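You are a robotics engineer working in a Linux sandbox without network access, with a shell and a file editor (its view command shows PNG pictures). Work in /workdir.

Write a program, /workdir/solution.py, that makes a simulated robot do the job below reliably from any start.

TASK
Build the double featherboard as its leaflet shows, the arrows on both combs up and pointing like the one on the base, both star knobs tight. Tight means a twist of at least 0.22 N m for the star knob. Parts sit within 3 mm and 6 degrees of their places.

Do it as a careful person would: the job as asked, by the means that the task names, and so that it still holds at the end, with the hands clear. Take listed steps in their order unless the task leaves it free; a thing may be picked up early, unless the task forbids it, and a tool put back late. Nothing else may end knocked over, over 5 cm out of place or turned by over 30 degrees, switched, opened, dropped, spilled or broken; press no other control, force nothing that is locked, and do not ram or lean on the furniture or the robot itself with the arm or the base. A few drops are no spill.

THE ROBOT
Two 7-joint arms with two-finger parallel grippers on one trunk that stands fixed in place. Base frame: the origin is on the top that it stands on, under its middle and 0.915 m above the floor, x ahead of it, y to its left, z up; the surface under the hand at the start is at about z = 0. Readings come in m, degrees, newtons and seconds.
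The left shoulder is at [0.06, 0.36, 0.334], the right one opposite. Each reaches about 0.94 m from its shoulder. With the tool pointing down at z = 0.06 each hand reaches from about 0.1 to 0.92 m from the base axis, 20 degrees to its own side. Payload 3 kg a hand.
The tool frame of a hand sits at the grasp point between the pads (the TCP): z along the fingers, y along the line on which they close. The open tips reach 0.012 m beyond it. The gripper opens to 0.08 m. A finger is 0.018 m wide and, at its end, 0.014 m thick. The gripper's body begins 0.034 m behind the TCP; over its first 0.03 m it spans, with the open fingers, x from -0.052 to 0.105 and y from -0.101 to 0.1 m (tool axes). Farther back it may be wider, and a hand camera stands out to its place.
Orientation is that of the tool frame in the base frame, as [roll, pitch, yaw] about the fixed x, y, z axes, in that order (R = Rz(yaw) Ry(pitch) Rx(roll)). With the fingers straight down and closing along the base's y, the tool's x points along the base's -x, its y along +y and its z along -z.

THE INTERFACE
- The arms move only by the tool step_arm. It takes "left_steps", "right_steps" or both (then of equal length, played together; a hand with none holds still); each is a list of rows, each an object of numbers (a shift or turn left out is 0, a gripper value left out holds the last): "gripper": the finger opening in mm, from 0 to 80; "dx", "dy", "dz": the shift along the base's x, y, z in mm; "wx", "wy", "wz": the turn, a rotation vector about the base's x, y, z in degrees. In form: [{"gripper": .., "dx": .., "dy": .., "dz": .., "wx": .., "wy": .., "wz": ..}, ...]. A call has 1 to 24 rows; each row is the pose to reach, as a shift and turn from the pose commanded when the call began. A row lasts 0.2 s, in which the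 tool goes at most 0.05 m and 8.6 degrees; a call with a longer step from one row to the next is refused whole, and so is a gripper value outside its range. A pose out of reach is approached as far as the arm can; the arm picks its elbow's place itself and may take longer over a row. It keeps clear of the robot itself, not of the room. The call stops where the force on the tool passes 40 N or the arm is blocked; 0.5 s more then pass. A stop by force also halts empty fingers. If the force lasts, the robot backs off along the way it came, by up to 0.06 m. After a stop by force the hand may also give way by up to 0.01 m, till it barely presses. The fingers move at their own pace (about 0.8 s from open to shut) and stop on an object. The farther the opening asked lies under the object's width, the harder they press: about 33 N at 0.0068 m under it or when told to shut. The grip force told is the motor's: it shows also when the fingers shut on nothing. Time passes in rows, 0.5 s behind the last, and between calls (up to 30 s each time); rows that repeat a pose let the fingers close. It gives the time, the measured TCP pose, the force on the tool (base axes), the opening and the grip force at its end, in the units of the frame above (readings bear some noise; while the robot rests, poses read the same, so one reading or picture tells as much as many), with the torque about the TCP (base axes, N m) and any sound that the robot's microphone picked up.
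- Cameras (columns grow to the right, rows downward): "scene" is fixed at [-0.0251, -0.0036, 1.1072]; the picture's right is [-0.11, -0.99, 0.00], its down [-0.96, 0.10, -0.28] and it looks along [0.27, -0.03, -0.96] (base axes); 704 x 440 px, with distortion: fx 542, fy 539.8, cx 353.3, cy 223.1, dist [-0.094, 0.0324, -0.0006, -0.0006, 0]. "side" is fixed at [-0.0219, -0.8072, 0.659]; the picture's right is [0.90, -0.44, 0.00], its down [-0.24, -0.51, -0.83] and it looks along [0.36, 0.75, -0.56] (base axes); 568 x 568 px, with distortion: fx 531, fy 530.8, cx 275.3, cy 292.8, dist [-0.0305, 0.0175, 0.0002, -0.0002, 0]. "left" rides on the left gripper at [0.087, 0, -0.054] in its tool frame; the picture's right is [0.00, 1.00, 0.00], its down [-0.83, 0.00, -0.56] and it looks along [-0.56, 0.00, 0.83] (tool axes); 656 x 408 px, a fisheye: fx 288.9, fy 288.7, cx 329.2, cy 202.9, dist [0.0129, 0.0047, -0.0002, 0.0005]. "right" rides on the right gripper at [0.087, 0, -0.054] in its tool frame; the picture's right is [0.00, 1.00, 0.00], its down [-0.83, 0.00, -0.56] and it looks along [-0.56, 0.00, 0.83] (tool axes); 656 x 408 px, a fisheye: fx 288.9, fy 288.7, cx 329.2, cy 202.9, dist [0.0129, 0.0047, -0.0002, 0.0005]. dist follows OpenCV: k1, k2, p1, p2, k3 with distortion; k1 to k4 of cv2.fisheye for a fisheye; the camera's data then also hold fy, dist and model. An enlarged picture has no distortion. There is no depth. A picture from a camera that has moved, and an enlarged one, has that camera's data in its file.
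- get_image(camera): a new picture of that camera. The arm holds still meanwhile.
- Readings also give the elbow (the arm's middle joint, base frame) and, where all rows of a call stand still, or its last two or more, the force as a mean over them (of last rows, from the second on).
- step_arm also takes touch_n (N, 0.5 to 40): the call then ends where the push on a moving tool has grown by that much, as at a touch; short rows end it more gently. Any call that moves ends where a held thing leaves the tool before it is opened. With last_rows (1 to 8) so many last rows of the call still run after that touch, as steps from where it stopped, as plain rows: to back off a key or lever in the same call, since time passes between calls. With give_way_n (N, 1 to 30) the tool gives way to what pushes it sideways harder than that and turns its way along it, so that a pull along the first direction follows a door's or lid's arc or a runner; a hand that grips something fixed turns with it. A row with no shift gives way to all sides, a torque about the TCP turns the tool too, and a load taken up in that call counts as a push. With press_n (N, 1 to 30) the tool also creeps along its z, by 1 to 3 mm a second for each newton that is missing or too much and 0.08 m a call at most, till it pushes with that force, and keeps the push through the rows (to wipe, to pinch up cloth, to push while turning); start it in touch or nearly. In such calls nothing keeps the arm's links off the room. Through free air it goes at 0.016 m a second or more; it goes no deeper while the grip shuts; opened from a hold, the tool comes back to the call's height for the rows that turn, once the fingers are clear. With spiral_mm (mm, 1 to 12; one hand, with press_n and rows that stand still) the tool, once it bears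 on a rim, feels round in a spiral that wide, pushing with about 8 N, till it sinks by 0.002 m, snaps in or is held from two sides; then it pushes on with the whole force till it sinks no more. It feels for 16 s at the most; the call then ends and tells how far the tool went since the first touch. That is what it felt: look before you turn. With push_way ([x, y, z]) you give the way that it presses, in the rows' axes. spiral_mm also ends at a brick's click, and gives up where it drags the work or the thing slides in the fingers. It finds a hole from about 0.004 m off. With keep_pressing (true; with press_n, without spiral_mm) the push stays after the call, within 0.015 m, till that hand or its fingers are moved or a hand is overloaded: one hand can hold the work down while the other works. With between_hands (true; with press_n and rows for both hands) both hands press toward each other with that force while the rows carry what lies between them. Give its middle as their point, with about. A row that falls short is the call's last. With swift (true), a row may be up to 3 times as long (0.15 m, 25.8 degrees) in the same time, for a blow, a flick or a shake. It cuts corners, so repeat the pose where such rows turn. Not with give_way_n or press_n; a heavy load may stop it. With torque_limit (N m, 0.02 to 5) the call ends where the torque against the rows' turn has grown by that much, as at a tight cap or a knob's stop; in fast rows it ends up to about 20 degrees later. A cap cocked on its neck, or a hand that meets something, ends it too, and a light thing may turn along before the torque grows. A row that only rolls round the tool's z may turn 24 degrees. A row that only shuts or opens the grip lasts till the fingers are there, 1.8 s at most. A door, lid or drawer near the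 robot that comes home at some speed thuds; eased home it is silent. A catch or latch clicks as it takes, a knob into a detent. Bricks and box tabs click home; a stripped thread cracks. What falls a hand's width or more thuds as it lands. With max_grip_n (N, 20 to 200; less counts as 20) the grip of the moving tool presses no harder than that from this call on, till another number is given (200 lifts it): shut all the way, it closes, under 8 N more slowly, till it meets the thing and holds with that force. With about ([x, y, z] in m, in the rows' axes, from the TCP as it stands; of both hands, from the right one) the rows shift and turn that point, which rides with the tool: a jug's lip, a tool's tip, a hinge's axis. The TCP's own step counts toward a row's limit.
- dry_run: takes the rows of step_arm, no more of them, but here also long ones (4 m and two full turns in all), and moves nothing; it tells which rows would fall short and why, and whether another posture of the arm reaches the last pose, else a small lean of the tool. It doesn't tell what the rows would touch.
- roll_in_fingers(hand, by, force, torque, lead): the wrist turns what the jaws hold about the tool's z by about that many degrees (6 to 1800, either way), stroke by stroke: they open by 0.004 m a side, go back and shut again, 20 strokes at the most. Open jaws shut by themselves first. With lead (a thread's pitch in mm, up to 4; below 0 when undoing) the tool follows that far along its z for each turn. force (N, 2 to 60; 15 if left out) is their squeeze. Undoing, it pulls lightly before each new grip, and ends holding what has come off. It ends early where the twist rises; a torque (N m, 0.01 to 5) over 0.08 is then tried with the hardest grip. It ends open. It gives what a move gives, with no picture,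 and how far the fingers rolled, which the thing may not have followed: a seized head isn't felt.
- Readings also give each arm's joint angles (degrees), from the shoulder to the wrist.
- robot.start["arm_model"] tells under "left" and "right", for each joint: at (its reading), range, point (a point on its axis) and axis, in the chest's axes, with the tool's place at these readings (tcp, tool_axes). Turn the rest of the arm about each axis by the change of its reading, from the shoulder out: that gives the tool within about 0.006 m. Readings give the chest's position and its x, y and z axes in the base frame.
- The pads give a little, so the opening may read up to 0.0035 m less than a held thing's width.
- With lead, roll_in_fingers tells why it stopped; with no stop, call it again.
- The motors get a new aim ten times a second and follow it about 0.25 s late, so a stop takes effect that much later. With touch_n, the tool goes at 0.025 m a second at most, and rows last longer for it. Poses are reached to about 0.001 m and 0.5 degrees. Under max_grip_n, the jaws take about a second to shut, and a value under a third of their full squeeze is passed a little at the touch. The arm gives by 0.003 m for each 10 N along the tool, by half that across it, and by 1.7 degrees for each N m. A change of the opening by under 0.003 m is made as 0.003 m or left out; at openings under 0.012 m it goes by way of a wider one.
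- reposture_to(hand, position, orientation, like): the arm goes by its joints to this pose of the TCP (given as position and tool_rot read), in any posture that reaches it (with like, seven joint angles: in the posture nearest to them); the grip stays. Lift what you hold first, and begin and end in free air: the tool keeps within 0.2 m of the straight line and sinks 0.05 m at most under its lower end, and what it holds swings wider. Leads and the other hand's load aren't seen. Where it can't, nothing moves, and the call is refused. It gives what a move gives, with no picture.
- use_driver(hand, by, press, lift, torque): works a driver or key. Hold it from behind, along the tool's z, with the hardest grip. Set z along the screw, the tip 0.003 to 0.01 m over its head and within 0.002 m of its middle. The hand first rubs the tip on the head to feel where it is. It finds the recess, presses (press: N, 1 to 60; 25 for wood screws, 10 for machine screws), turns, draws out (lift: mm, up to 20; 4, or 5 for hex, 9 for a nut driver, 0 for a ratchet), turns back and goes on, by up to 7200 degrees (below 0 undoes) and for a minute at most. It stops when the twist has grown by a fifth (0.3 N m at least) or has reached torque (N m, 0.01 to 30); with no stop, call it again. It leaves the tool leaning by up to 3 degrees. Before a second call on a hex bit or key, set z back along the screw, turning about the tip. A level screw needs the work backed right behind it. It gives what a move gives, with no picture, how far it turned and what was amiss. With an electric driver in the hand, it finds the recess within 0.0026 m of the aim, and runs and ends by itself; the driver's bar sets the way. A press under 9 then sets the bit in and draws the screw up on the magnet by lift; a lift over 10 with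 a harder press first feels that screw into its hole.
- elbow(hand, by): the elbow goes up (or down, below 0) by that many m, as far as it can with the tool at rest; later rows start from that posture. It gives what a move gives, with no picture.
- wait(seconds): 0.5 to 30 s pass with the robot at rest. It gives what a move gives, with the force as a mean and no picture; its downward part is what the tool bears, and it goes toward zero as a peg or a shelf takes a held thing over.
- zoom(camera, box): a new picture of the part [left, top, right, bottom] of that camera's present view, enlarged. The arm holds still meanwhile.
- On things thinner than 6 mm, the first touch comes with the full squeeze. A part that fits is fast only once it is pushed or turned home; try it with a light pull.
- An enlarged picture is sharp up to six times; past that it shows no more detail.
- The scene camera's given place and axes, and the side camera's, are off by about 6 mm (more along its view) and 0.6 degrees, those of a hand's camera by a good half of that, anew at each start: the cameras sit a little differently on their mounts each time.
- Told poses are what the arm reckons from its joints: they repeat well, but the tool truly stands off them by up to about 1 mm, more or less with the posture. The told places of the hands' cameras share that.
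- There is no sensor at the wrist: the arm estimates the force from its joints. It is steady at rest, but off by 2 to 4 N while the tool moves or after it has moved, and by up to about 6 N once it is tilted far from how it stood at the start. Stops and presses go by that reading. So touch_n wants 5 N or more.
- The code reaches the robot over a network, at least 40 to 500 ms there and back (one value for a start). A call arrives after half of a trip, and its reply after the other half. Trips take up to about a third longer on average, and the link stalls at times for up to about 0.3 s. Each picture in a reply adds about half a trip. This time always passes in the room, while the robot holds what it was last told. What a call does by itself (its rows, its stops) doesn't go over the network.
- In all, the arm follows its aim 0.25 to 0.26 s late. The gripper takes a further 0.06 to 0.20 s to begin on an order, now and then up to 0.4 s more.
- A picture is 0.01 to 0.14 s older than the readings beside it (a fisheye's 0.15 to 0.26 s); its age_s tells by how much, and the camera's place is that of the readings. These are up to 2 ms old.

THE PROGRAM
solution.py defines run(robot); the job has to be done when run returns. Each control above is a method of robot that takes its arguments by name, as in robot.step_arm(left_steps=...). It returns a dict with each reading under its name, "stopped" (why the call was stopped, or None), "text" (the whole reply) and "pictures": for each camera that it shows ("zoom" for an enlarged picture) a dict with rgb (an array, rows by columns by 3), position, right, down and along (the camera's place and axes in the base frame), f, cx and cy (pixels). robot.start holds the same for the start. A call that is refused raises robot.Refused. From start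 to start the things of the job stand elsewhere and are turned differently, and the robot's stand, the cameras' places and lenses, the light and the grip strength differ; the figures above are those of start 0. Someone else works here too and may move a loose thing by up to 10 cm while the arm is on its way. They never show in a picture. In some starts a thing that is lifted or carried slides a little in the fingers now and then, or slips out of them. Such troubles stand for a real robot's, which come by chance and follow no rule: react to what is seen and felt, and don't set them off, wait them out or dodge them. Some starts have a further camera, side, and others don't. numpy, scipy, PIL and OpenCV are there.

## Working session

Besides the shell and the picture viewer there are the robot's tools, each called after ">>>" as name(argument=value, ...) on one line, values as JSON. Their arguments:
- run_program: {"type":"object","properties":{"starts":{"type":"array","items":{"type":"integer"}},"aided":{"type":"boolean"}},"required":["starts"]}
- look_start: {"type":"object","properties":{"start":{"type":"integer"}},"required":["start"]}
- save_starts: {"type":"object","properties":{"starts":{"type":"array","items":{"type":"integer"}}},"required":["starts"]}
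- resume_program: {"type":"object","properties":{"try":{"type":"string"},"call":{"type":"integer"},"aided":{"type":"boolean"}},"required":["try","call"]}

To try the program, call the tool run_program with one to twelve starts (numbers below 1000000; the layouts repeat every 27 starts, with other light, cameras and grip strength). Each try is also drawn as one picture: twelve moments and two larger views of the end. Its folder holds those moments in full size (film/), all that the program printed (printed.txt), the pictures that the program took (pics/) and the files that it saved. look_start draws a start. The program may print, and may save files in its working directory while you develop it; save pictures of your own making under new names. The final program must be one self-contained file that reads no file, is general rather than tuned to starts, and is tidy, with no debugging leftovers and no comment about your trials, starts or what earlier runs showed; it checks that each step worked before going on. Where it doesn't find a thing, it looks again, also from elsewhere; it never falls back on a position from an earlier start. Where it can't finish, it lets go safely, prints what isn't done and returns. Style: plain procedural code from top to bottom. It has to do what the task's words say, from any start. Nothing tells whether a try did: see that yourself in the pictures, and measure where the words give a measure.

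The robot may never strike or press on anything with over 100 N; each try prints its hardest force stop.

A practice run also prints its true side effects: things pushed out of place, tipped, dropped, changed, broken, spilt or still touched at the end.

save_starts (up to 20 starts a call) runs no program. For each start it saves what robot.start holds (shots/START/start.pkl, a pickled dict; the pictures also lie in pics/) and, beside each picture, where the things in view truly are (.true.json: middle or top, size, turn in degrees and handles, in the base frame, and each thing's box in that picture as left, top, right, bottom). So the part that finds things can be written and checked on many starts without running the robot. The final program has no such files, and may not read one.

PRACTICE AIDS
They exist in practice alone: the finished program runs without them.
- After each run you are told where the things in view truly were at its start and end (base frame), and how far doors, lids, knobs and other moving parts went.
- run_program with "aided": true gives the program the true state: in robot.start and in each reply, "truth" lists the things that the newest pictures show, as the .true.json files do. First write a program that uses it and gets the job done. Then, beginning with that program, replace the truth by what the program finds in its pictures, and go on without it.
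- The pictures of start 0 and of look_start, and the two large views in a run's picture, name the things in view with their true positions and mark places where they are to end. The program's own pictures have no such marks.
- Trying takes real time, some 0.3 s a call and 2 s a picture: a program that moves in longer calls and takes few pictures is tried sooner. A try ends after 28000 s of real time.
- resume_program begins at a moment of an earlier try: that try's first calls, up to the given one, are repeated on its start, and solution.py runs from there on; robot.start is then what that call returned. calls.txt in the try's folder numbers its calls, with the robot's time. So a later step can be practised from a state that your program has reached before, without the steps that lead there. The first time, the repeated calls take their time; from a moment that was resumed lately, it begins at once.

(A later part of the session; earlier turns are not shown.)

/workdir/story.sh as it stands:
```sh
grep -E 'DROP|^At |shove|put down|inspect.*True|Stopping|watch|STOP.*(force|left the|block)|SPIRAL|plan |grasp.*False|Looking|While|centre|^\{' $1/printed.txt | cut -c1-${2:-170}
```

>>> run_program(starts=[92,94,103,104,97])

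```text
start 92: the program ran to its end; ended at 996 s after 572 calls; force stops 0; side effects: none; picture: runs/033_start92/film.png
truly, at the start (base frame, m): maple featherboard comb middle [0.235, 0.234, 0.027], turned -90.0 degrees; aluminium spacer middle [0.274, -0.406, 0.011], turned -179.0 degrees; brass washer middle [0.22, -0.235, 0.021], turned 180.0 degrees; maple featherboard comb middle [0.365, 0.234, 0.027], turned -90.0 degrees; aluminium spacer middle [0.379, -0.243, 0.022], turned -41.0 degrees; brass washer middle [0.31, -0.235, 0.021], turned 180.0 degrees; star knob middle [0.403, -0.083, 0.024], turned 144.0 degrees; star knob middle [0.219, -0.319, 0.024], turned -1.0 degrees; featherboard leaflet middle [0.587, 0.238, 0.133], turned -89.0 degrees; ear defenders middle [0.53, -0.516, 0.041], turned -90.0 degrees; trivet leaflet middle [0.581, -0.2, 0.133], turned -90.0 degrees; fixings box latch middle [0.414, -0.691, 0.141], turned to 0.0 degrees (shut 0.0, open 100.0); steel bench weight middle [0.27, -0.641, 0.101], turned -90.0 degrees; dowel box lid middle [0.27, -0.641, 0.068], turned -96.0 degrees; hinge middle [0.48, -0.745, 0.093], turned -90.0 degrees; dowel box middle [0.27, -0.641, 0.03], turned -96.0 degrees
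truly, at the end (base frame, m): maple featherboard comb middle [0.274, 0.0, 0.035], turned -90.0 degrees; aluminium spacer middle [0.26, -0.046, 0.052], turned 105.0 degrees; brass washer middle [0.26, 0.045, 0.077], turned 176.0 degrees; maple featherboard comb middle [0.275, -0.001, 0.069], turned -90.0 degrees; aluminium spacer middle [0.261, 0.045, 0.052], turned -56.0 degrees; brass washer middle [0.26, -0.044, 0.077], turned 177.0 degrees; star knob middle [0.261, 0.045, 0.09], turned -40.0 degrees; star knob middle [0.261, -0.045, 0.09], turned 99.0 degrees; ear defenders middle [0.53, -0.516, 0.041], turned -90.0 degrees; fixings box latch middle [0.414, -0.691, 0.141], turned to 0.0 degrees (shut 0.0, open 100.0); featherboard leaflet middle [0.587, 0.238, 0.133], turned -89.0 degrees; steel bench weight middle [0.27, -0.641, 0.101], turned -90.0 degrees; trivet leaflet middle [0.581, -0.2, 0.133], turned -90.0 degrees; dowel box lid middle [0.27, -0.641, 0.068], turned -96.0 degrees; hinge middle [0.48, -0.745, 0.093], turned -90.0 degrees; dowel box middle [0.27, -0.641, 0.03], turned -96.0 degrees
truly, parts that move: fixings box latch turns from 0 (shut) to 100 (open) degrees: 0 at the start, 0 to 0 on the way, 0 at the end
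False to go 1.7 opening 0.0357 twist 0.03 [-2.0, -4.5, 12.4]
[844] stroke right -162 18 snug False to go 1.1 opening 0.0354 twist 0.13 [6.7, -2.8, 7.6]
[857] stroke right -162 18 snug False to go 0.5 opening 0.0354 twist 0.16 [0.8, -2.5, 11.4]
[870] STOP step_arm stopped in row 18 (right hand): the torque grew by the amount asked; the commanded pose is now the measured one
[870] stroke right -163 75 snug True to go -0.2 opening 0.0354 twist 0.12 [-1.5, -1.3, 0.0]
[892] wring False [-1  4 12  4  9 11  2 -2  1 -1 -5 -3] [354 354 354 354 354 354 354 354 354 354 354 354 354] idle -0.02 force [-2.7, -1.6, 14.6] 17.9
[900] STOP step_arm stopped in row 6 (right hand): the torque grew by the amount asked; the commanded pose is now the measured one
[900] stroke right -129 -158 snug True to go -0.7 opening 0.0354 twist 0.04 [-0.7, -0.9, 0.8]
[922] wring False [-4  1  4 14 30 26 22 20 27 25 27 24] [354 357 357 354 354 354 354 354 357 357 357 357 357] idle -0.02 force [-1.6, -2.5, 14.5] 18.0
[929] base right 0.44 at [ 0.2613 -0.0002  0.0116] moved [ 1.1  0.4 -0.4] yaw -0.3
[929] inspect right second knob 0.62 True off [-0.3353  0.1272 -0.2615] tilt 0.2 yaw 0.1
[932] base right 0.48 at [0.261  0.0004 0.0118] moved [-0.279   0.5963  0.1937] yaw 0.2
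[932] inspect right second knob 0.60 True off [-0.0658 -0.2751 -0.3924] tilt 0.2 yaw -0.4
[942] STOP step_arm stopped in row 4 (right hand): the torque grew by the amount asked; the commanded pose is now the measured one
[942] stroke right -180 -183 snug True to go -0.4 opening 0.0354 twist 0.12 [-2.8, 0.3, -0.2]
[956] wring True [29 35 45 55 56 48] [357 359 361 361 363 363 366] idle -0.03 force [1.0, -1.1, 9.7] 21.1
[964] base right 0.45 at [0.2607 0.0001 0.0119] moved [-0.3033 -0.3138  0.0742] yaw 0.1
[964] inspect right second knob 0.60 True off [-0.1 -0.2 -0.7] tilt 0.2 yaw 50.4
[964] watch 0.70 [-0.4 -0.7 -0.8] tilt 0.4 yaw -0.1
[969] base right 0.48 at [ 0.2606 -0.0004  0.012 ] moved [-0.125  -0.4902  0.1504] yaw -0.0
[969] inspect right first knob 0.56 True off [-0.1691  0.1644 -0.5164] tilt 0.2 yaw 10.7
[984] wring True [36 28 28 40] [357 359 361 363 368] idle 0.12 force [0.0, -4.0, 12.4] 20.8
[991] base right 0.46 at [ 0.2608 -0.0002  0.0118] moved [ 0.2006  0.2182 -0.1795] yaw -0.0
[991] inspect right first knob 0.54 True off [-0.2499  0.1829 -0.6173] tilt 0.2 yaw 9.5
[991] watch 0.70 [-0.7 -0.1 -0.5] tilt 0.1 yaw -0.3
[996] crept [0.2 0.4 1.3] [0.1  0.21 0.6 ] 70
The featherboard is built and both knobs are tight.

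start 94: the program ran to its end; ended at 918 s after 544 calls; force stops 0; side effects: none; picture: runs/033_start94/film.png
truly, at the start (base frame, m): maple featherboard comb middle [0.235, 0.184, 0.027], turned -90.0 degrees; aluminium spacer middle [0.382, 0.007, 0.022], turned 180.0 degrees; brass washer middle [0.22, -0.285, 0.021], turned 180.0 degrees; maple featherboard comb middle [0.365, 0.184, 0.027], turned -90.0 degrees; aluminium spacer middle [0.417, -0.213, 0.022], turned -131.0 degrees; brass washer middle [0.31, -0.285, 0.021], turned 180.0 degrees; star knob middle [0.223, -0.197, 0.024], turned -121.0 degrees; star knob middle [0.173, -0.443, 0.012], turned -128.0 degrees; ear defenders middle [0.53, -0.566, 0.041], turned -90.0 degrees; fixings box latch middle [0.414, -0.741, 0.141], turned to 0.0 degrees (shut 0.0, open 100.0); featherboard leaflet middle [0.588, 0.218, 0.133], turned -89.0 degrees; steel bench weight middle [0.27, -0.691, 0.101], turned -90.0 degrees; dowel box lid middle [0.27, -0.691, 0.068], turned -96.0 degrees; hinge middle [0.48, -0.795, 0.093], turned -90.0 degrees; trivet leaflet middle [0.581, -0.25, 0.133], turned -90.0 degrees; dowel box middle [0.27, -0.691, 0.03], turned -96.0 degrees
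truly, at the end (base frame, m): maple featherboard comb middle [0.27, -0.053, 0.035], turned -91.0 degrees; aluminium spacer middle [0.256, -0.007, 0.052], turned 134.0 degrees; brass washer middle [0.257, -0.007, 0.077], turned -43.0 degrees; maple featherboard comb middle [0.272, -0.053, 0.069], turned -91.0 degrees; aluminium spacer middle [0.255, -0.097, 0.052], turned -175.0 degrees; brass washer middle [0.255, -0.097, 0.077], turned -166.0 degrees; star knob middle [0.255, -0.097, 0.09], turned -18.0 degrees; star knob middle [0.257, -0.007, 0.09], turned -84.0 degrees; featherboard leaflet middle [0.588, 0.218, 0.133], turned -89.0 degrees; trivet leaflet middle [0.581, -0.25, 0.133], turned -90.0 degrees; ear defenders middle [0.53, -0.566, 0.041], turned -90.0 degrees; fixings box latch middle [0.414, -0.741, 0.141], turned to 0.0 degrees (shut 0.0, open 100.0); steel bench weight middle [0.27, -0.691, 0.101], turned -90.0 degrees; dowel box lid middle [0.27, -0.691, 0.068], turned -96.0 degrees
truly, parts that move: fixings box latch turns from 0 (shut) to 100 (open) degrees: 0 at the start, 0 to 0 on the way, 0 at the end
ke left -20 -200 snug False to go 1.9 opening 0.0355 twist -0.09 [8.2, -0.7, 7.5]
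[764] stroke left -21 -201 snug False to go 1.3 opening 0.0355 twist 0.09 [5.5, -0.5, 9.3]
[775] STOP step_arm stopped in row 13 (left hand): the torque grew by the amount asked; the commanded pose is now the measured one
[775] stroke left -21 -101 snug True to go 0.7 opening 0.0355 twist -0.05 [0.7, 0.6, 2.0]
[797] wring False [ 2  7 16 17 10 14 11 19  4  8 14 11] [355 355 355 355 355 355 355 355 355 355 355 355 355] idle -0.14 force [-1.4, 3.1, 15.6] 18.4
[810] stroke left -5 -185 snug False to go 0.3 opening 0.0355 twist -0.12 [4.6, -0.3, 9.9]
[822] STOP step_arm stopped in row 14 (left hand): the torque grew by the amount asked; the commanded pose is now the measured one
[822] stroke left -5 -89 snug True to go -0.3 opening 0.0355 twist -0.09 [1.7, 1.1, 1.7]
[843] wring False [22 23 37 35 27 42 49 54 51 41 55 50] [359 359 359 359 359 359 360 362 362 362 362 364 364] idle -0.15 force [0.4, 2.2, 10.1] 20.0
[848] base left 0.49 at [ 0.2548 -0.0515  0.0121] moved [ 0.3148  0.4315 -0.0634] yaw -0.9
[848] inspect left second knob 0.63 True off [ 0.2413 -0.0564 -0.4564] tilt 0.5 yaw 12.5
[857] base right 0.44 at [ 0.2561 -0.0519  0.0117] moved [ 1.3 -0.4 -0.3] yaw -0.5
[857] inspect right second knob 0.63 True off [ 0.0179  0.0431 -0.4586] tilt 0.1 yaw 12.3
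[867] STOP step_arm stopped in row 4 (right hand): the torque grew by the amount asked; the commanded pose is now the measured one
[867] stroke right -168 -169 snug True to go -0.5 opening 0.036 twist 0.34 [2.9, 1.9, -1.3]
[880] wring True [51 46 48 50 54 39] [359 360 360 360 364 366 369] idle 0.07 force [1.9, -6.8, 12.9] 19.2
[887] base right 0.41 at [ 0.2563 -0.0516  0.0118] moved [0.1755 0.3559 0.0693] yaw -0.4
[887] inspect right second knob 0.63 True off [ 0.0722 -0.196  -0.6011] tilt 0.1 yaw 6.8
[887] watch 0.62 [ 1.5  0.  -0.4] tilt 0.3 yaw -0.8
[895] base left 0.40 at [ 0.2549 -0.0524  0.0121] moved [-1.4 -0.9  0.2] yaw -1.4
[895] inspect left first knob 0.59 True off [0.2397 0.4874 0.0498] tilt 0.6 yaw 16.0
[908] wring True [12 34 36 46] [355 357 360 360 364] idle -0.0 force [2.2, 4.1, 10.7] 21.1
[914] base left 0.44 at [ 0.2547 -0.0526  0.0121] moved [-0.223  -0.2112  0.0135] yaw -1.8
[914] inspect left first knob 0.58 True off [ 0.3645  0.5747 -0.2012] tilt 0.6 yaw 13.6
[914] watch 0.65 [ 1.8  0.8 -0.2] tilt 1.0 yaw -0.1
[918] crept [0.2 0.5 0.7] [0.1 0.2 0.6] 66
The featherboard is built and both knobs are tight.

start 103: the program ran to its end; ended at 1304 s after 622 calls; force stops 0; side effects: none; picture: runs/033_start103/film.png
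truly, at the start (base frame, m): maple featherboard comb middle [0.285, 0.234, 0.027], turned -90.0 degrees; aluminium spacer middle [0.186, -0.357, 0.011], turned 93.0 degrees; brass washer middle [0.27, -0.235, 0.021], turned -180.0 degrees; maple featherboard comb middle [0.415, 0.234, 0.027], turned -90.0 degrees; aluminium spacer middle [0.416, -0.249, 0.022], turned 90.0 degrees; brass washer middle [0.36, -0.235, 0.021], turned -180.0 degrees; star knob middle [0.192, -0.162, 0.012], turned -27.0 degrees; star knob middle [0.288, -0.403, 0.018], turned -1.0 degrees; featherboard leaflet middle [0.633, 0.237, 0.133], turned -89.0 degrees; trivet leaflet middle [0.631, -0.2, 0.133], turned -90.0 degrees; ear defenders middle [0.58, -0.516, 0.041], turned -90.0 degrees; blue kit board middle [0.36, 0.0, 0.01], turned -90.0 degrees; featherboard base middle [0.287, 0.0, 0.051], turned -90.0 degrees; steel bench weight middle [0.32, -0.641, 0.101], turned -90.0 degrees; fixings box latch middle [0.464, -0.691, 0.141], turned to 0.0 degrees (shut 0.0, open 100.0)
truly, at the end (base frame, m): maple featherboard comb middle [0.323, 0.0, 0.035], turned -91.0 degrees; aluminium spacer middle [0.307, -0.044, 0.052], turned -76.0 degrees; brass washer middle [0.309, 0.046, 0.077], turned 177.0 degrees; maple featherboard comb middle [0.323, -0.001, 0.069], turned -93.0 degrees; aluminium spacer middle [0.309, 0.046, 0.052], turned 89.0 degrees; brass washer middle [0.307, -0.043, 0.077], turned -103.0 degrees; star knob middle [0.308, -0.044, 0.09], turned -76.0 degrees; star knob middle [0.309, 0.046, 0.09], turned -65.0 degrees; fixings box latch middle [0.464, -0.691, 0.141], turned to 0.0 degrees (shut 0.0, open 100.0); steel bench weight middle [0.32, -0.641, 0.101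], turned -90.0 degrees; ear defenders middle [0.58, -0.516, 0.041], turned -90.0 degrees; dowel box lid middle [0.32, -0.641, 0.068], turned -96.0 degrees; featherboard leaflet middle [0.633, 0.237, 0.133], turned -89.0 degrees; trivet leaflet middle [0.631, -0.2, 0.133], turned -90.0 degrees; dowel box middle [0.32, -0.641, 0.03], turned -96.0 degrees
truly, parts that move: fixings box latch turns from 0 (shut) to 100 (open) degrees: 0 at the start, 0 to 0 on the way, 0 at the end
1.9 opening 0.0356 twist 0.04 [2.7, 3.1, 10.7]
[1110] stroke left -7 -187 snug False to go 1.3 opening 0.0356 twist 0.02 [-0.9, 2.7, 14.4]
[1127] stroke left -7 -187 snug False to go 0.6 opening 0.0356 twist 0.07 [3.3, 4.0, 9.9]
[1141] STOP step_arm stopped in row 13 (left hand): the torque grew by the amount asked; the commanded pose is now the measured one
[1141] stroke left -7 -87 snug True to go 0.0 opening 0.0356 twist -0.02 [0.5, -0.3, 1.3]
[1168] wring False [11 -1  7 13 15 18  9 11  9 11  6 13] [356 356 356 356 356 356 356 356 356 356 356 356 356] idle -0.07 force [0.1, 4.8, 18.1] 17.4
[1180] STOP step_arm stopped in row 13 (left hand): the torque grew by the amount asked; the commanded pose is now the measured one
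[1180] stroke left 9 -70 snug True to go -0.3 opening 0.0356 twist -0.08 [0.8, 0.5, 0.5]
[1207] wring False [17 19 14 17 23 26 22 38 46 46 43 50] [358 358 358 358 358 358 358 358 358 358 360 362 362] idle -0.08 force [-3.0, 1.8, 15.5] 18.7
[1213] base left 0.48 at [0.3075 0.0006 0.0119] moved [ 0.514   0.069  -0.2419] yaw -1.1
[1213] inspect left second knob 0.63 True off [-0.0492  0.2095 -0.2961] tilt 0.4 yaw 30.6
[1218] base left 0.63 at [0.3074 0.001  0.012 ] moved [-0.0742  0.4021  0.1663] yaw -1.1
[1218] inspect left second knob 0.61 True off [ 0.0585 -0.1351 -0.4624] tilt 0.3 yaw 30.7
[1230] STOP step_arm stopped in row 4 (left hand): the torque grew by the amount asked; the commanded pose is now the measured one
[1230] stroke left 30 28 snug True to go -0.5 opening 0.0358 twist -0.01 [-0.9, -1.6, -0.3]
[1246] wring True [31 40 58 65 41] [356 356 358 360 362 364] idle -0.03 force [1.5, 1.5, 8.0] 17.5
[1252] base left 0.59 at [0.3073 0.0013 0.0122] moved [-0.0702  0.2733  0.1118] yaw -1.0
[1252] inspect left second knob 0.58 True off [-0.114   0.1951 -0.4965] tilt 0.3 yaw 25.6
[1252] watch 0.70 [ 0.1853 -0.6516 -0.3281] tilt 0.7 yaw -1.8
[1270] base right 0.37 at [0.3076 0.0006 0.0121] moved [ 0.2408 -0.675  -0.0717] yaw -1.2
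[1270] inspect right first knob 0.57 True off [ 0.0127  0.6074 -0.1926] tilt 0.3 yaw 16.0
[1289] wring True [22 48 42 46] [358 358 362 364 368] idle -0.08 force [2.9, -6.0, 10.8] 18.2
[1297] base right 0.39 at [0.3073 0.0008 0.0121] moved [-0.2804  0.1753  0.0683] yaw -1.4
[1297] inspect right first knob 0.57 True off [ 0.1  0.8 -0.2] tilt 0.3 yaw 15.0
[1297] watch 0.66 [ 0.1352  0.0713 -0.2228] tilt 0.7 yaw -1.7
[1304] crept [0.2 0.5 1. ] [0.   0.14 0.6 ] 77
The featherboard is built and both knobs are tight.

start 104: the program ran to its end; ended at 1130 s after 638 calls; force stops 0; side effects: none; picture: runs/033_start104/film.png
truly, at the start (base frame, m): maple featherboard comb middle [0.285, 0.234, 0.027], turned -90.0 degrees; aluminium spacer middle [0.183, -0.298, 0.011], turned 89.0 degrees; brass washer middle [0.27, -0.235, 0.021], turned -180.0 degrees; maple featherboard comb middle [0.415, 0.234, 0.027], turned -90.0 degrees; aluminium spacer middle [0.389, -0.393, 0.01], turned 55.0 degrees; brass washer middle [0.36, -0.235, 0.021], turned -180.0 degrees; star knob middle [0.335, -0.302, 0.024], turned 71.0 degrees; star knob middle [0.44, -0.033, 0.024], turned 104.0 degrees; trivet leaflet middle [0.631, -0.2, 0.133], turned -90.0 degrees; ear defenders middle [0.58, -0.516, 0.041], turned -90.0 degrees; steel bench weight middle [0.32, -0.641, 0.101], turned -90.0 degrees; dowel box lid middle [0.32, -0.641, 0.068], turned -96.0 degrees; fixings box latch middle [0.464, -0.691, 0.141], turned to 0.0 degrees (shut 0.0, open 100.0); dowel box middle [0.32, -0.641, 0.03], turned -96.0 degrees; blue kit board middle [0.36, 0.0, 0.01], turned -90.0 degrees; featherboard leaflet middle [0.63, 0.249, 0.133], turned -90.0 degrees
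truly, at the end (base frame, m): maple featherboard comb middle [0.324, 0.0, 0.035], turned -90.0 degrees; aluminium spacer middle [0.309, -0.044, 0.052], turned -31.0 degrees; brass washer middle [0.309, 0.046, 0.077], turned 167.0 degrees; maple featherboard comb middle [0.323, 0.001, 0.069], turned -90.0 degrees; aluminium spacer middle [0.309, 0.046, 0.052], turned 121.0 degrees; brass washer middle [0.309, -0.044, 0.077], turned 137.0 degrees; star knob middle [0.309, -0.044, 0.09], turned -117.0 degrees; star knob middle [0.309, 0.046, 0.09], turned 114.0 degrees; fixings box latch middle [0.464, -0.691, 0.141], turned to 0.0 degrees (shut 0.0, open 100.0); steel bench weight middle [0.32, -0.641, 0.101], turned -90.0 degrees; ear defenders middle [0.58, -0.516, 0.041], turned -90.0 degrees; dowel box lid middle [0.32, -0.641, 0.068], turned -96.0 degrees; featherboard leaflet middle [0.63, 0.249, 0.133], turned -90.0 degrees; trivet leaflet middle [0.631, -0.2, 0.133], turned -90.0 degrees; dowel box middle [0.32, -0.641, 0.03], turned -96.0 degrees
truly, parts that move: fixings box latch turns from 0 (shut) to 100 (open) degrees: 0 at the start, 0 to 0 on the way, 0 at the end
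0.49 at [0.309  0.0016 0.0126] moved [-0.2  0.7  0.2] yaw 0.0
[918] inspect left second knob 0.63 True off [ 0.1 -0.2  6.6] tilt 0.3 yaw 54.0
[924] base left 0.64 at [0.3089 0.0018 0.0122] moved [-0.1095  0.2146 -0.3766] yaw -0.1
[924] inspect left second knob 0.62 True off [ 0.1 -0.3  6.7] tilt 0.3 yaw 54.1
[936] stroke left -6 -186 snug False to go 6.7 opening 0.0355 twist 0.06 [3.2, 0.4, 10.4]
[949] stroke left -67 -247 snug False to go 6.1 opening 0.0355 twist -0.04 [1.2, 2.8, 11.5]
[962] stroke left -67 -248 snug False to go 5.5 opening 0.0355 twist 0.03 [0.4, 7.4, 12.1]
[974] stroke left -68 -248 snug False to go 4.8 opening 0.0355 twist -0.11 [-0.5, 3.0, 10.5]
[988] stroke left -68 -248 snug False to go 4.2 opening 0.0355 twist -0.05 [-3.3, 8.8, 12.1]
[1000] stroke left -69 -249 snug False to go 3.6 opening 0.0355 twist 0.0 [-1.8, 3.5, 11.2]
[1013] stroke left -69 -249 snug False to go 3.0 opening 0.0355 twist 0.02 [-0.8, 7.3, 12.5]
[1026] stroke left -70 -249 snug False to go 2.3 opening 0.0355 twist -0.02 [-0.9, 3.7, 10.6]
[1040] stroke left -69 -249 snug False to go 1.7 opening 0.0355 twist 0.01 [-1.4, 9.1, 12.7]
[1053] stroke left -70 -249 snug False to go 1.1 opening 0.0355 twist 0.12 [-1.9, 5.1, 12.9]
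[1067] stroke left -70 -250 snug False to go 0.5 opening 0.0355 twist 0.23 [-4.1, 9.0, 10.9]
[1076] STOP step_arm stopped in row 6 (left hand): the torque grew by the amount asked; the commanded pose is now the measured one
[1076] stroke left -70 -95 snug True to go -0.2 opening 0.0359 twist -0.03 [0.0, 0.3, 2.7]
[1089] wring True [51 43 45 44] [359 363 363 366 370] idle -0.01 force [-3.2, -0.5, 8.8] 21.6
[1094] base left 0.62 at [0.3087 0.002  0.0124] moved [-0.1957  0.218   0.1185] yaw 0.2
[1094] inspect left second knob 0.54 True off [-0.0684 -0.2488 -0.1943] tilt 0.2 yaw 23.6
[1094] watch 0.70 [-1.1 -0.2 -0.2] tilt 0.5 yaw -0.0
[1099] base left 0.53 at [0.3084 0.0013 0.0122] moved [-0.3024 -0.6972 -0.1759] yaw 0.4
[1099] inspect left first knob 0.63 True off [-0.0887  0.2962 -0.3059] tilt 0.3 yaw 40.7
[1118] wring True [24 29 35 44 38 44 41 41] [359 359 363 363 363 366 366 366 370] idle 0.04 force [-0.1, 2.1, 8.5] 21.0
[1123] base left 0.53 at [0.3086 0.0011 0.0121] moved [ 0.2256 -0.2354 -0.0784] yaw 0.3
[1123] inspect left first knob 0.58 True off [ 0.0034  0.344  -0.3959] tilt 0.3 yaw 32.3
[1123] watch 0.70 [-1.1  0.8 -0. ] tilt 0.6 yaw -0.5
[1129] crept [0.2 0.5 1.2] [0.1  0.29 0.6 ] 82
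The featherboard is built and both knobs are tight.

start 97: the program ran to its end; ended at 898 s after 547 calls; force stops 0; side effects: none; picture: runs/033_start97/film.png
truly, at the start (base frame, m): maple featherboard comb middle [0.285, 0.334, 0.027], turned -90.0 degrees; aluminium spacer middle [0.393, -0.301, 0.011], turned 180.0 degrees; brass washer middle [0.27, -0.135, 0.021], turned 180.0 degrees; maple featherboard comb middle [0.415, 0.334, 0.027], turned -90.0 degrees; aluminium spacer middle [0.322, -0.063, 0.022], turned -60.0 degrees; brass washer middle [0.36, -0.135, 0.021], turned 180.0 degrees; star knob middle [0.437, -0.224, 0.024], turned -79.0 degrees; star knob middle [0.271, -0.292, 0.012], turned -106.0 degrees; trivet leaflet middle [0.631, -0.1, 0.133], turned -90.0 degrees; featherboard leaflet middle [0.637, 0.388, 0.133], turned -91.0 degrees; ear defenders middle [0.58, -0.416, 0.041], turned -90.0 degrees; blue kit board middle [0.36, 0.1, 0.01], turned -90.0 degrees; featherboard base middle [0.287, 0.1, 0.051], turned -90.0 degrees
truly, at the end (base frame, m): maple featherboard comb middle [0.328, 0.103, 0.035], turned -93.0 degrees; aluminium spacer middle [0.311, 0.059, 0.052], turned 37.0 degrees; brass washer middle [0.315, 0.149, 0.077], turned -152.0 degrees; maple featherboard comb middle [0.328, 0.102, 0.069], turned -95.0 degrees; aluminium spacer middle [0.315, 0.149, 0.052], turned -168.0 degrees; brass washer middle [0.311, 0.06, 0.077], turned 77.0 degrees; star knob middle [0.315, 0.149, 0.09], turned 148.0 degrees; star knob middle [0.311, 0.059, 0.09], turned -132.0 degrees; fixings box latch middle [0.464, -0.591, 0.141], turned to 0.0 degrees (shut 0.0, open 100.0); steel bench weight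 middle [0.32, -0.541, 0.101], turned -90.0 degrees; dowel box lid middle [0.32, -0.541, 0.068], turned -96.0 degrees; ear defenders middle [0.58, -0.416, 0.041], turned -90.0 degrees; featherboard leaflet middle [0.637, 0.388, 0.133], turned -91.0 degrees; dowel box middle [0.32, -0.541, 0.03], turned -96.0 degrees; fixings box lid middle [0.53, -0.741, 0.15], turned -90.0 degrees; clear fixings box middle [0.525, -0.74, 0.111], turned -90.0 degrees
truly, parts that move: fixings box latch turns from 0 (shut) to 100 (open) degrees: 0 at the start, 0 to 0 on the way, 0 at the end
119] moved [-0.009  -0.3454  0.1935] yaw -2.6
[691] inspect right second knob 0.62 True off [-0.2  0.4  6.7] tilt 0.2 yaw 29.7
[696] base right 0.52 at [0.3131 0.1037 0.0119] moved [ 0.1862  0.4615 -0.0285] yaw -2.1
[696] inspect right second knob 0.57 True off [0.1 0.  6.8] tilt 0.1 yaw 29.3
[710] stroke right -153 27 snug False to go 6.8 opening 0.0355 twist 0.32 [-0.9, -6.5, 11.0]
[722] stroke right -153 27 snug False to go 6.2 opening 0.0355 twist 0.3 [-2.2, -5.1, 12.3]
[735] stroke right -153 27 snug False to go 5.6 opening 0.0355 twist 0.29 [-1.9, -6.5, 12.7]
[747] stroke right -154 26 snug False to go 4.9 opening 0.0355 twist 0.09 [0.7, -5.8, 9.9]
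[759] stroke right -154 26 snug False to go 4.3 opening 0.0355 twist 0.03 [1.4, -4.7, 7.6]
[771] stroke right -155 26 snug False to go 3.7 opening 0.0355 twist 0.2 [2.6, -1.2, 9.5]
[783] stroke right -155 25 snug False to go 3.1 opening 0.0355 twist 0.25 [4.0, 1.3, 9.4]
[795] stroke right -155 25 snug False to go 2.4 opening 0.0355 twist 0.11 [0.1, -0.4, 10.3]
[808] stroke right -155 25 snug False to go 1.8 opening 0.0355 twist 0.32 [3.8, -2.0, 10.5]
[820] stroke right -155 25 snug False to go 1.2 opening 0.0355 twist 0.25 [5.9, 0.1, 9.4]
[832] stroke right -156 24 snug False to go 0.6 opening 0.0355 twist 0.34 [1.4, -1.9, 10.8]
[841] STOP step_arm stopped in row 5 (right hand): the torque grew by the amount asked; the commanded pose is now the measured one
[841] stroke right -156 -166 snug True to go -0.1 opening 0.0355 twist 0.07 [-0.7, 1.3, 1.9]
[860] wring True [32 29 42 51 32 52 43 41 40 58 60] [358 358 358 358 358 358 358 362 362 365 365 368] idle 0.2 force [1.3, -2.3, 10.6] 20.8
[868] base right 0.55 at [0.3131 0.1037 0.0118] moved [-0.0244  0.0256 -0.0472] yaw -2.5
[868] inspect right second knob 0.62 True off [-0.2013  0.375  -0.0659] tilt 0.1 yaw 0.8
[868] watch 0.67 [ 0.3997 -0.2719  0.0764] tilt 0.5 yaw -1.9
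[873] base right 0.47 at [0.3129 0.1039 0.0121] moved [-0.1689  0.1947  0.3005] yaw -2.7
[873] inspect right first knob 0.52 True off [-0.0404  0.3704 -0.2549] tilt 0.1 yaw 20.9
[886] wring True [37 40 34] [355 355 358 362] idle 0.2 force [-2.0, -5.0, 14.3] 20.4
[892] base right 0.45 at [0.313  0.104  0.0121] moved [ 0.049   0.1413 -0.0671] yaw -2.6
[892] inspect right first knob 0.54 True off [-0.1325  0.2109 -0.2441] tilt 0.1 yaw 20.5
[892] watch 0.67 [ 0.3741 -0.225  -0.1407] tilt 0.5 yaw -2.1
[898] crept [0.2 0.5 1.2] [0.1 0.3 0.5] 71
The featherboard is built and both knobs are tight.
```

```bash
cd /workdir; for s in 92 94 103 104 97; do echo == $s; sh story.sh runs/033_start$s 140 | grep -vE 'inspect|watch|plan_fitting|plan_handover|centre'; done
```

```text
== 92
[169] plan left spacer plan_setting_down lean 42 yaw -269 cost 135 495
[196] put down left spacer tilt 7 at [ 0.3106 -0.3168  0.0232] lean 35
[440] put down left knob tilt 2 at [ 0.2856 -0.3168  0.0242] lean 8
== 94
[371] SPIRAL {} [ -0.1 -46.1  78.2] [] [-1.4, 1.9, 9.3]
[373] SPIRAL {'spiral_mm': 3} [  0.9 -45.4  73.2] ['the left tool went since the first touch: [0.0009, 0.0004, -0.005]'] [1.8, 0.9, 1.3]
[562] plan right knob plan_setting_down lean 48 yaw -8 cost 265 329
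[583] put down right knob tilt 1 at [ 0.2853 -0.369   0.0242] lean 48
== 103
[147] plan left spacer plan_setting_down lean 28 yaw -178 cost 159 638
[177] put down left spacer tilt 13 at [ 0.3316 -0.32    0.0243] lean 48
[717] plan right knob plan_setting_down lean 10 yaw -91 cost 60 306
[729] plan right knob plan_setting_down lean 28 yaw -90 cost 96 322
[758] put down right knob tilt 13 at [ 0.3316 -0.32    0.0258] lean 48
At the second knob: the right hand got no proper hold of a knob
== 104
[138] plan right spacer plan_setting_down lean 48 yaw -1 cost 218 363
[158] put down right spacer tilt 7 at [ 0.2579 -0.318   0.0232] lean 35
At the second spacer: the right arm has no room where it is to go
[206] put down left spacer tilt 0 at [ 0.2579 -0.318   0.022 ] lean 0
At the first knob: the left hand got no proper hold of a knob
== 97
[119] plan right spacer plan_setting_down lean 42 yaw 89 cost 132 294
[125] plan right spacer plan_setting_down lean 28 yaw -90 cost 85 299
[146] put down right spacer tilt 14 at [ 0.3345 -0.2201  0.0243] lean 48
[362] SPIRAL {} [  0.1 -45.5  72.9] [] [0.7, -0.9, 0.2]
[656] SPIRAL {} [ 1.  44.9 76.1] [] [0.2, -2.1, 7.1]
[660] SPIRAL {'spiral_mm': 3} [ 2.  44.  76.1] ['the right tool went since the first touch: [0.0007, -0.001, 0.0]'] [0.3, -3.0, 2.4]
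```

View /workdir/runs/033_start103/film.png

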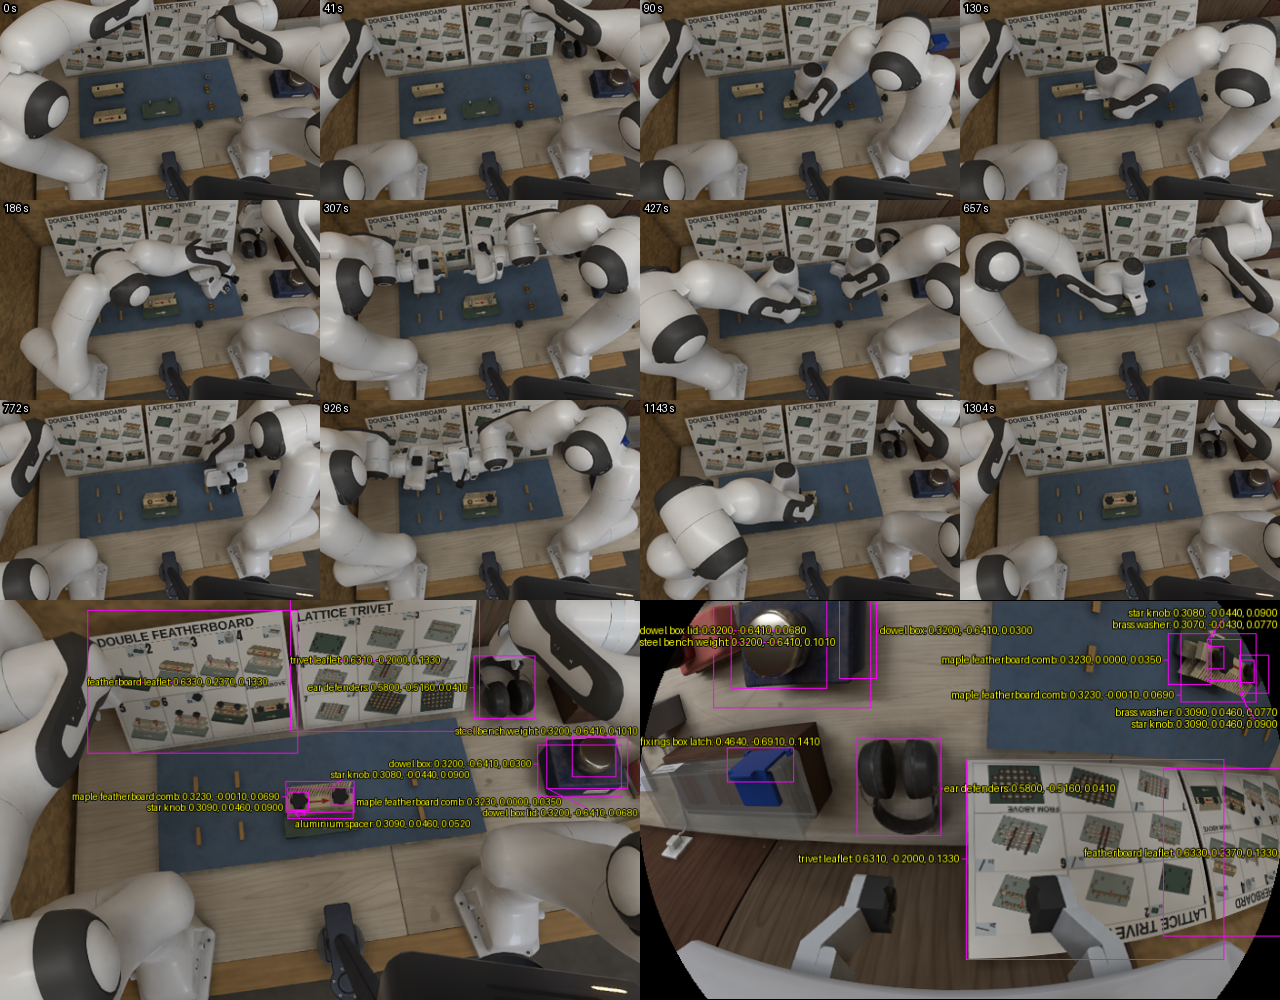

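```bash
cd /workdir; ls; wc -l src/*; cat build.py; ls runs | tail -20
```

```text
__pycache__
brief.py
build.py
core.py
dev.py
dims.py
dims2.py
dims3.py
exp
fit0.pkl
fit1.pkl
grid.py
kin.py
lib.py
mont.py
pics
runs
shots
solution.py
src
src_v0
src_v1
src_v2
start0
story.sh
viz
   110 src/a_head.py
    11 src/a_zdbg.py
   400 src/b_arm.py
   121 src/c_shapes.py
   252 src/d_see.py
    50 src/e_room.py
    60 src/f_look.py
   306 src/g_find.py
   304 src/h_plan.py
   178 src/i_hand.py
   301 src/j_fit.py
   181 src/k_run.py
  2274 total
import glob,sys
def build(extra='',out='/workdir/solution.py',final=False):
    s=''.join(open(f).read() for f in sorted(glob.glob('/workdir/src/[a-y]_*.py')))
    if final: s=''.join(l for l in s.splitlines(True) if '#DBG' not in l)
    s=s.rstrip('\n')+'\n'
    open(out,'w').write(s+('\n\n'+extra if extra else ''))
if __name__=='__main__':
    if sys.argv[1:]==['final']: build(final=True)
    else: build(open(sys.argv[1]).read() if len(sys.argv)>1 else '')
    build('','/workdir/core.py')
028_start57
029_start58
029_start76
029_start79
030_start81
030_start83
030_start88
030_start96
031_start82
031_start89
031_start91
031_start98
032_start81
032_start83
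032_start89
033_start103
033_start104
033_start92
033_start94
033_start97
```

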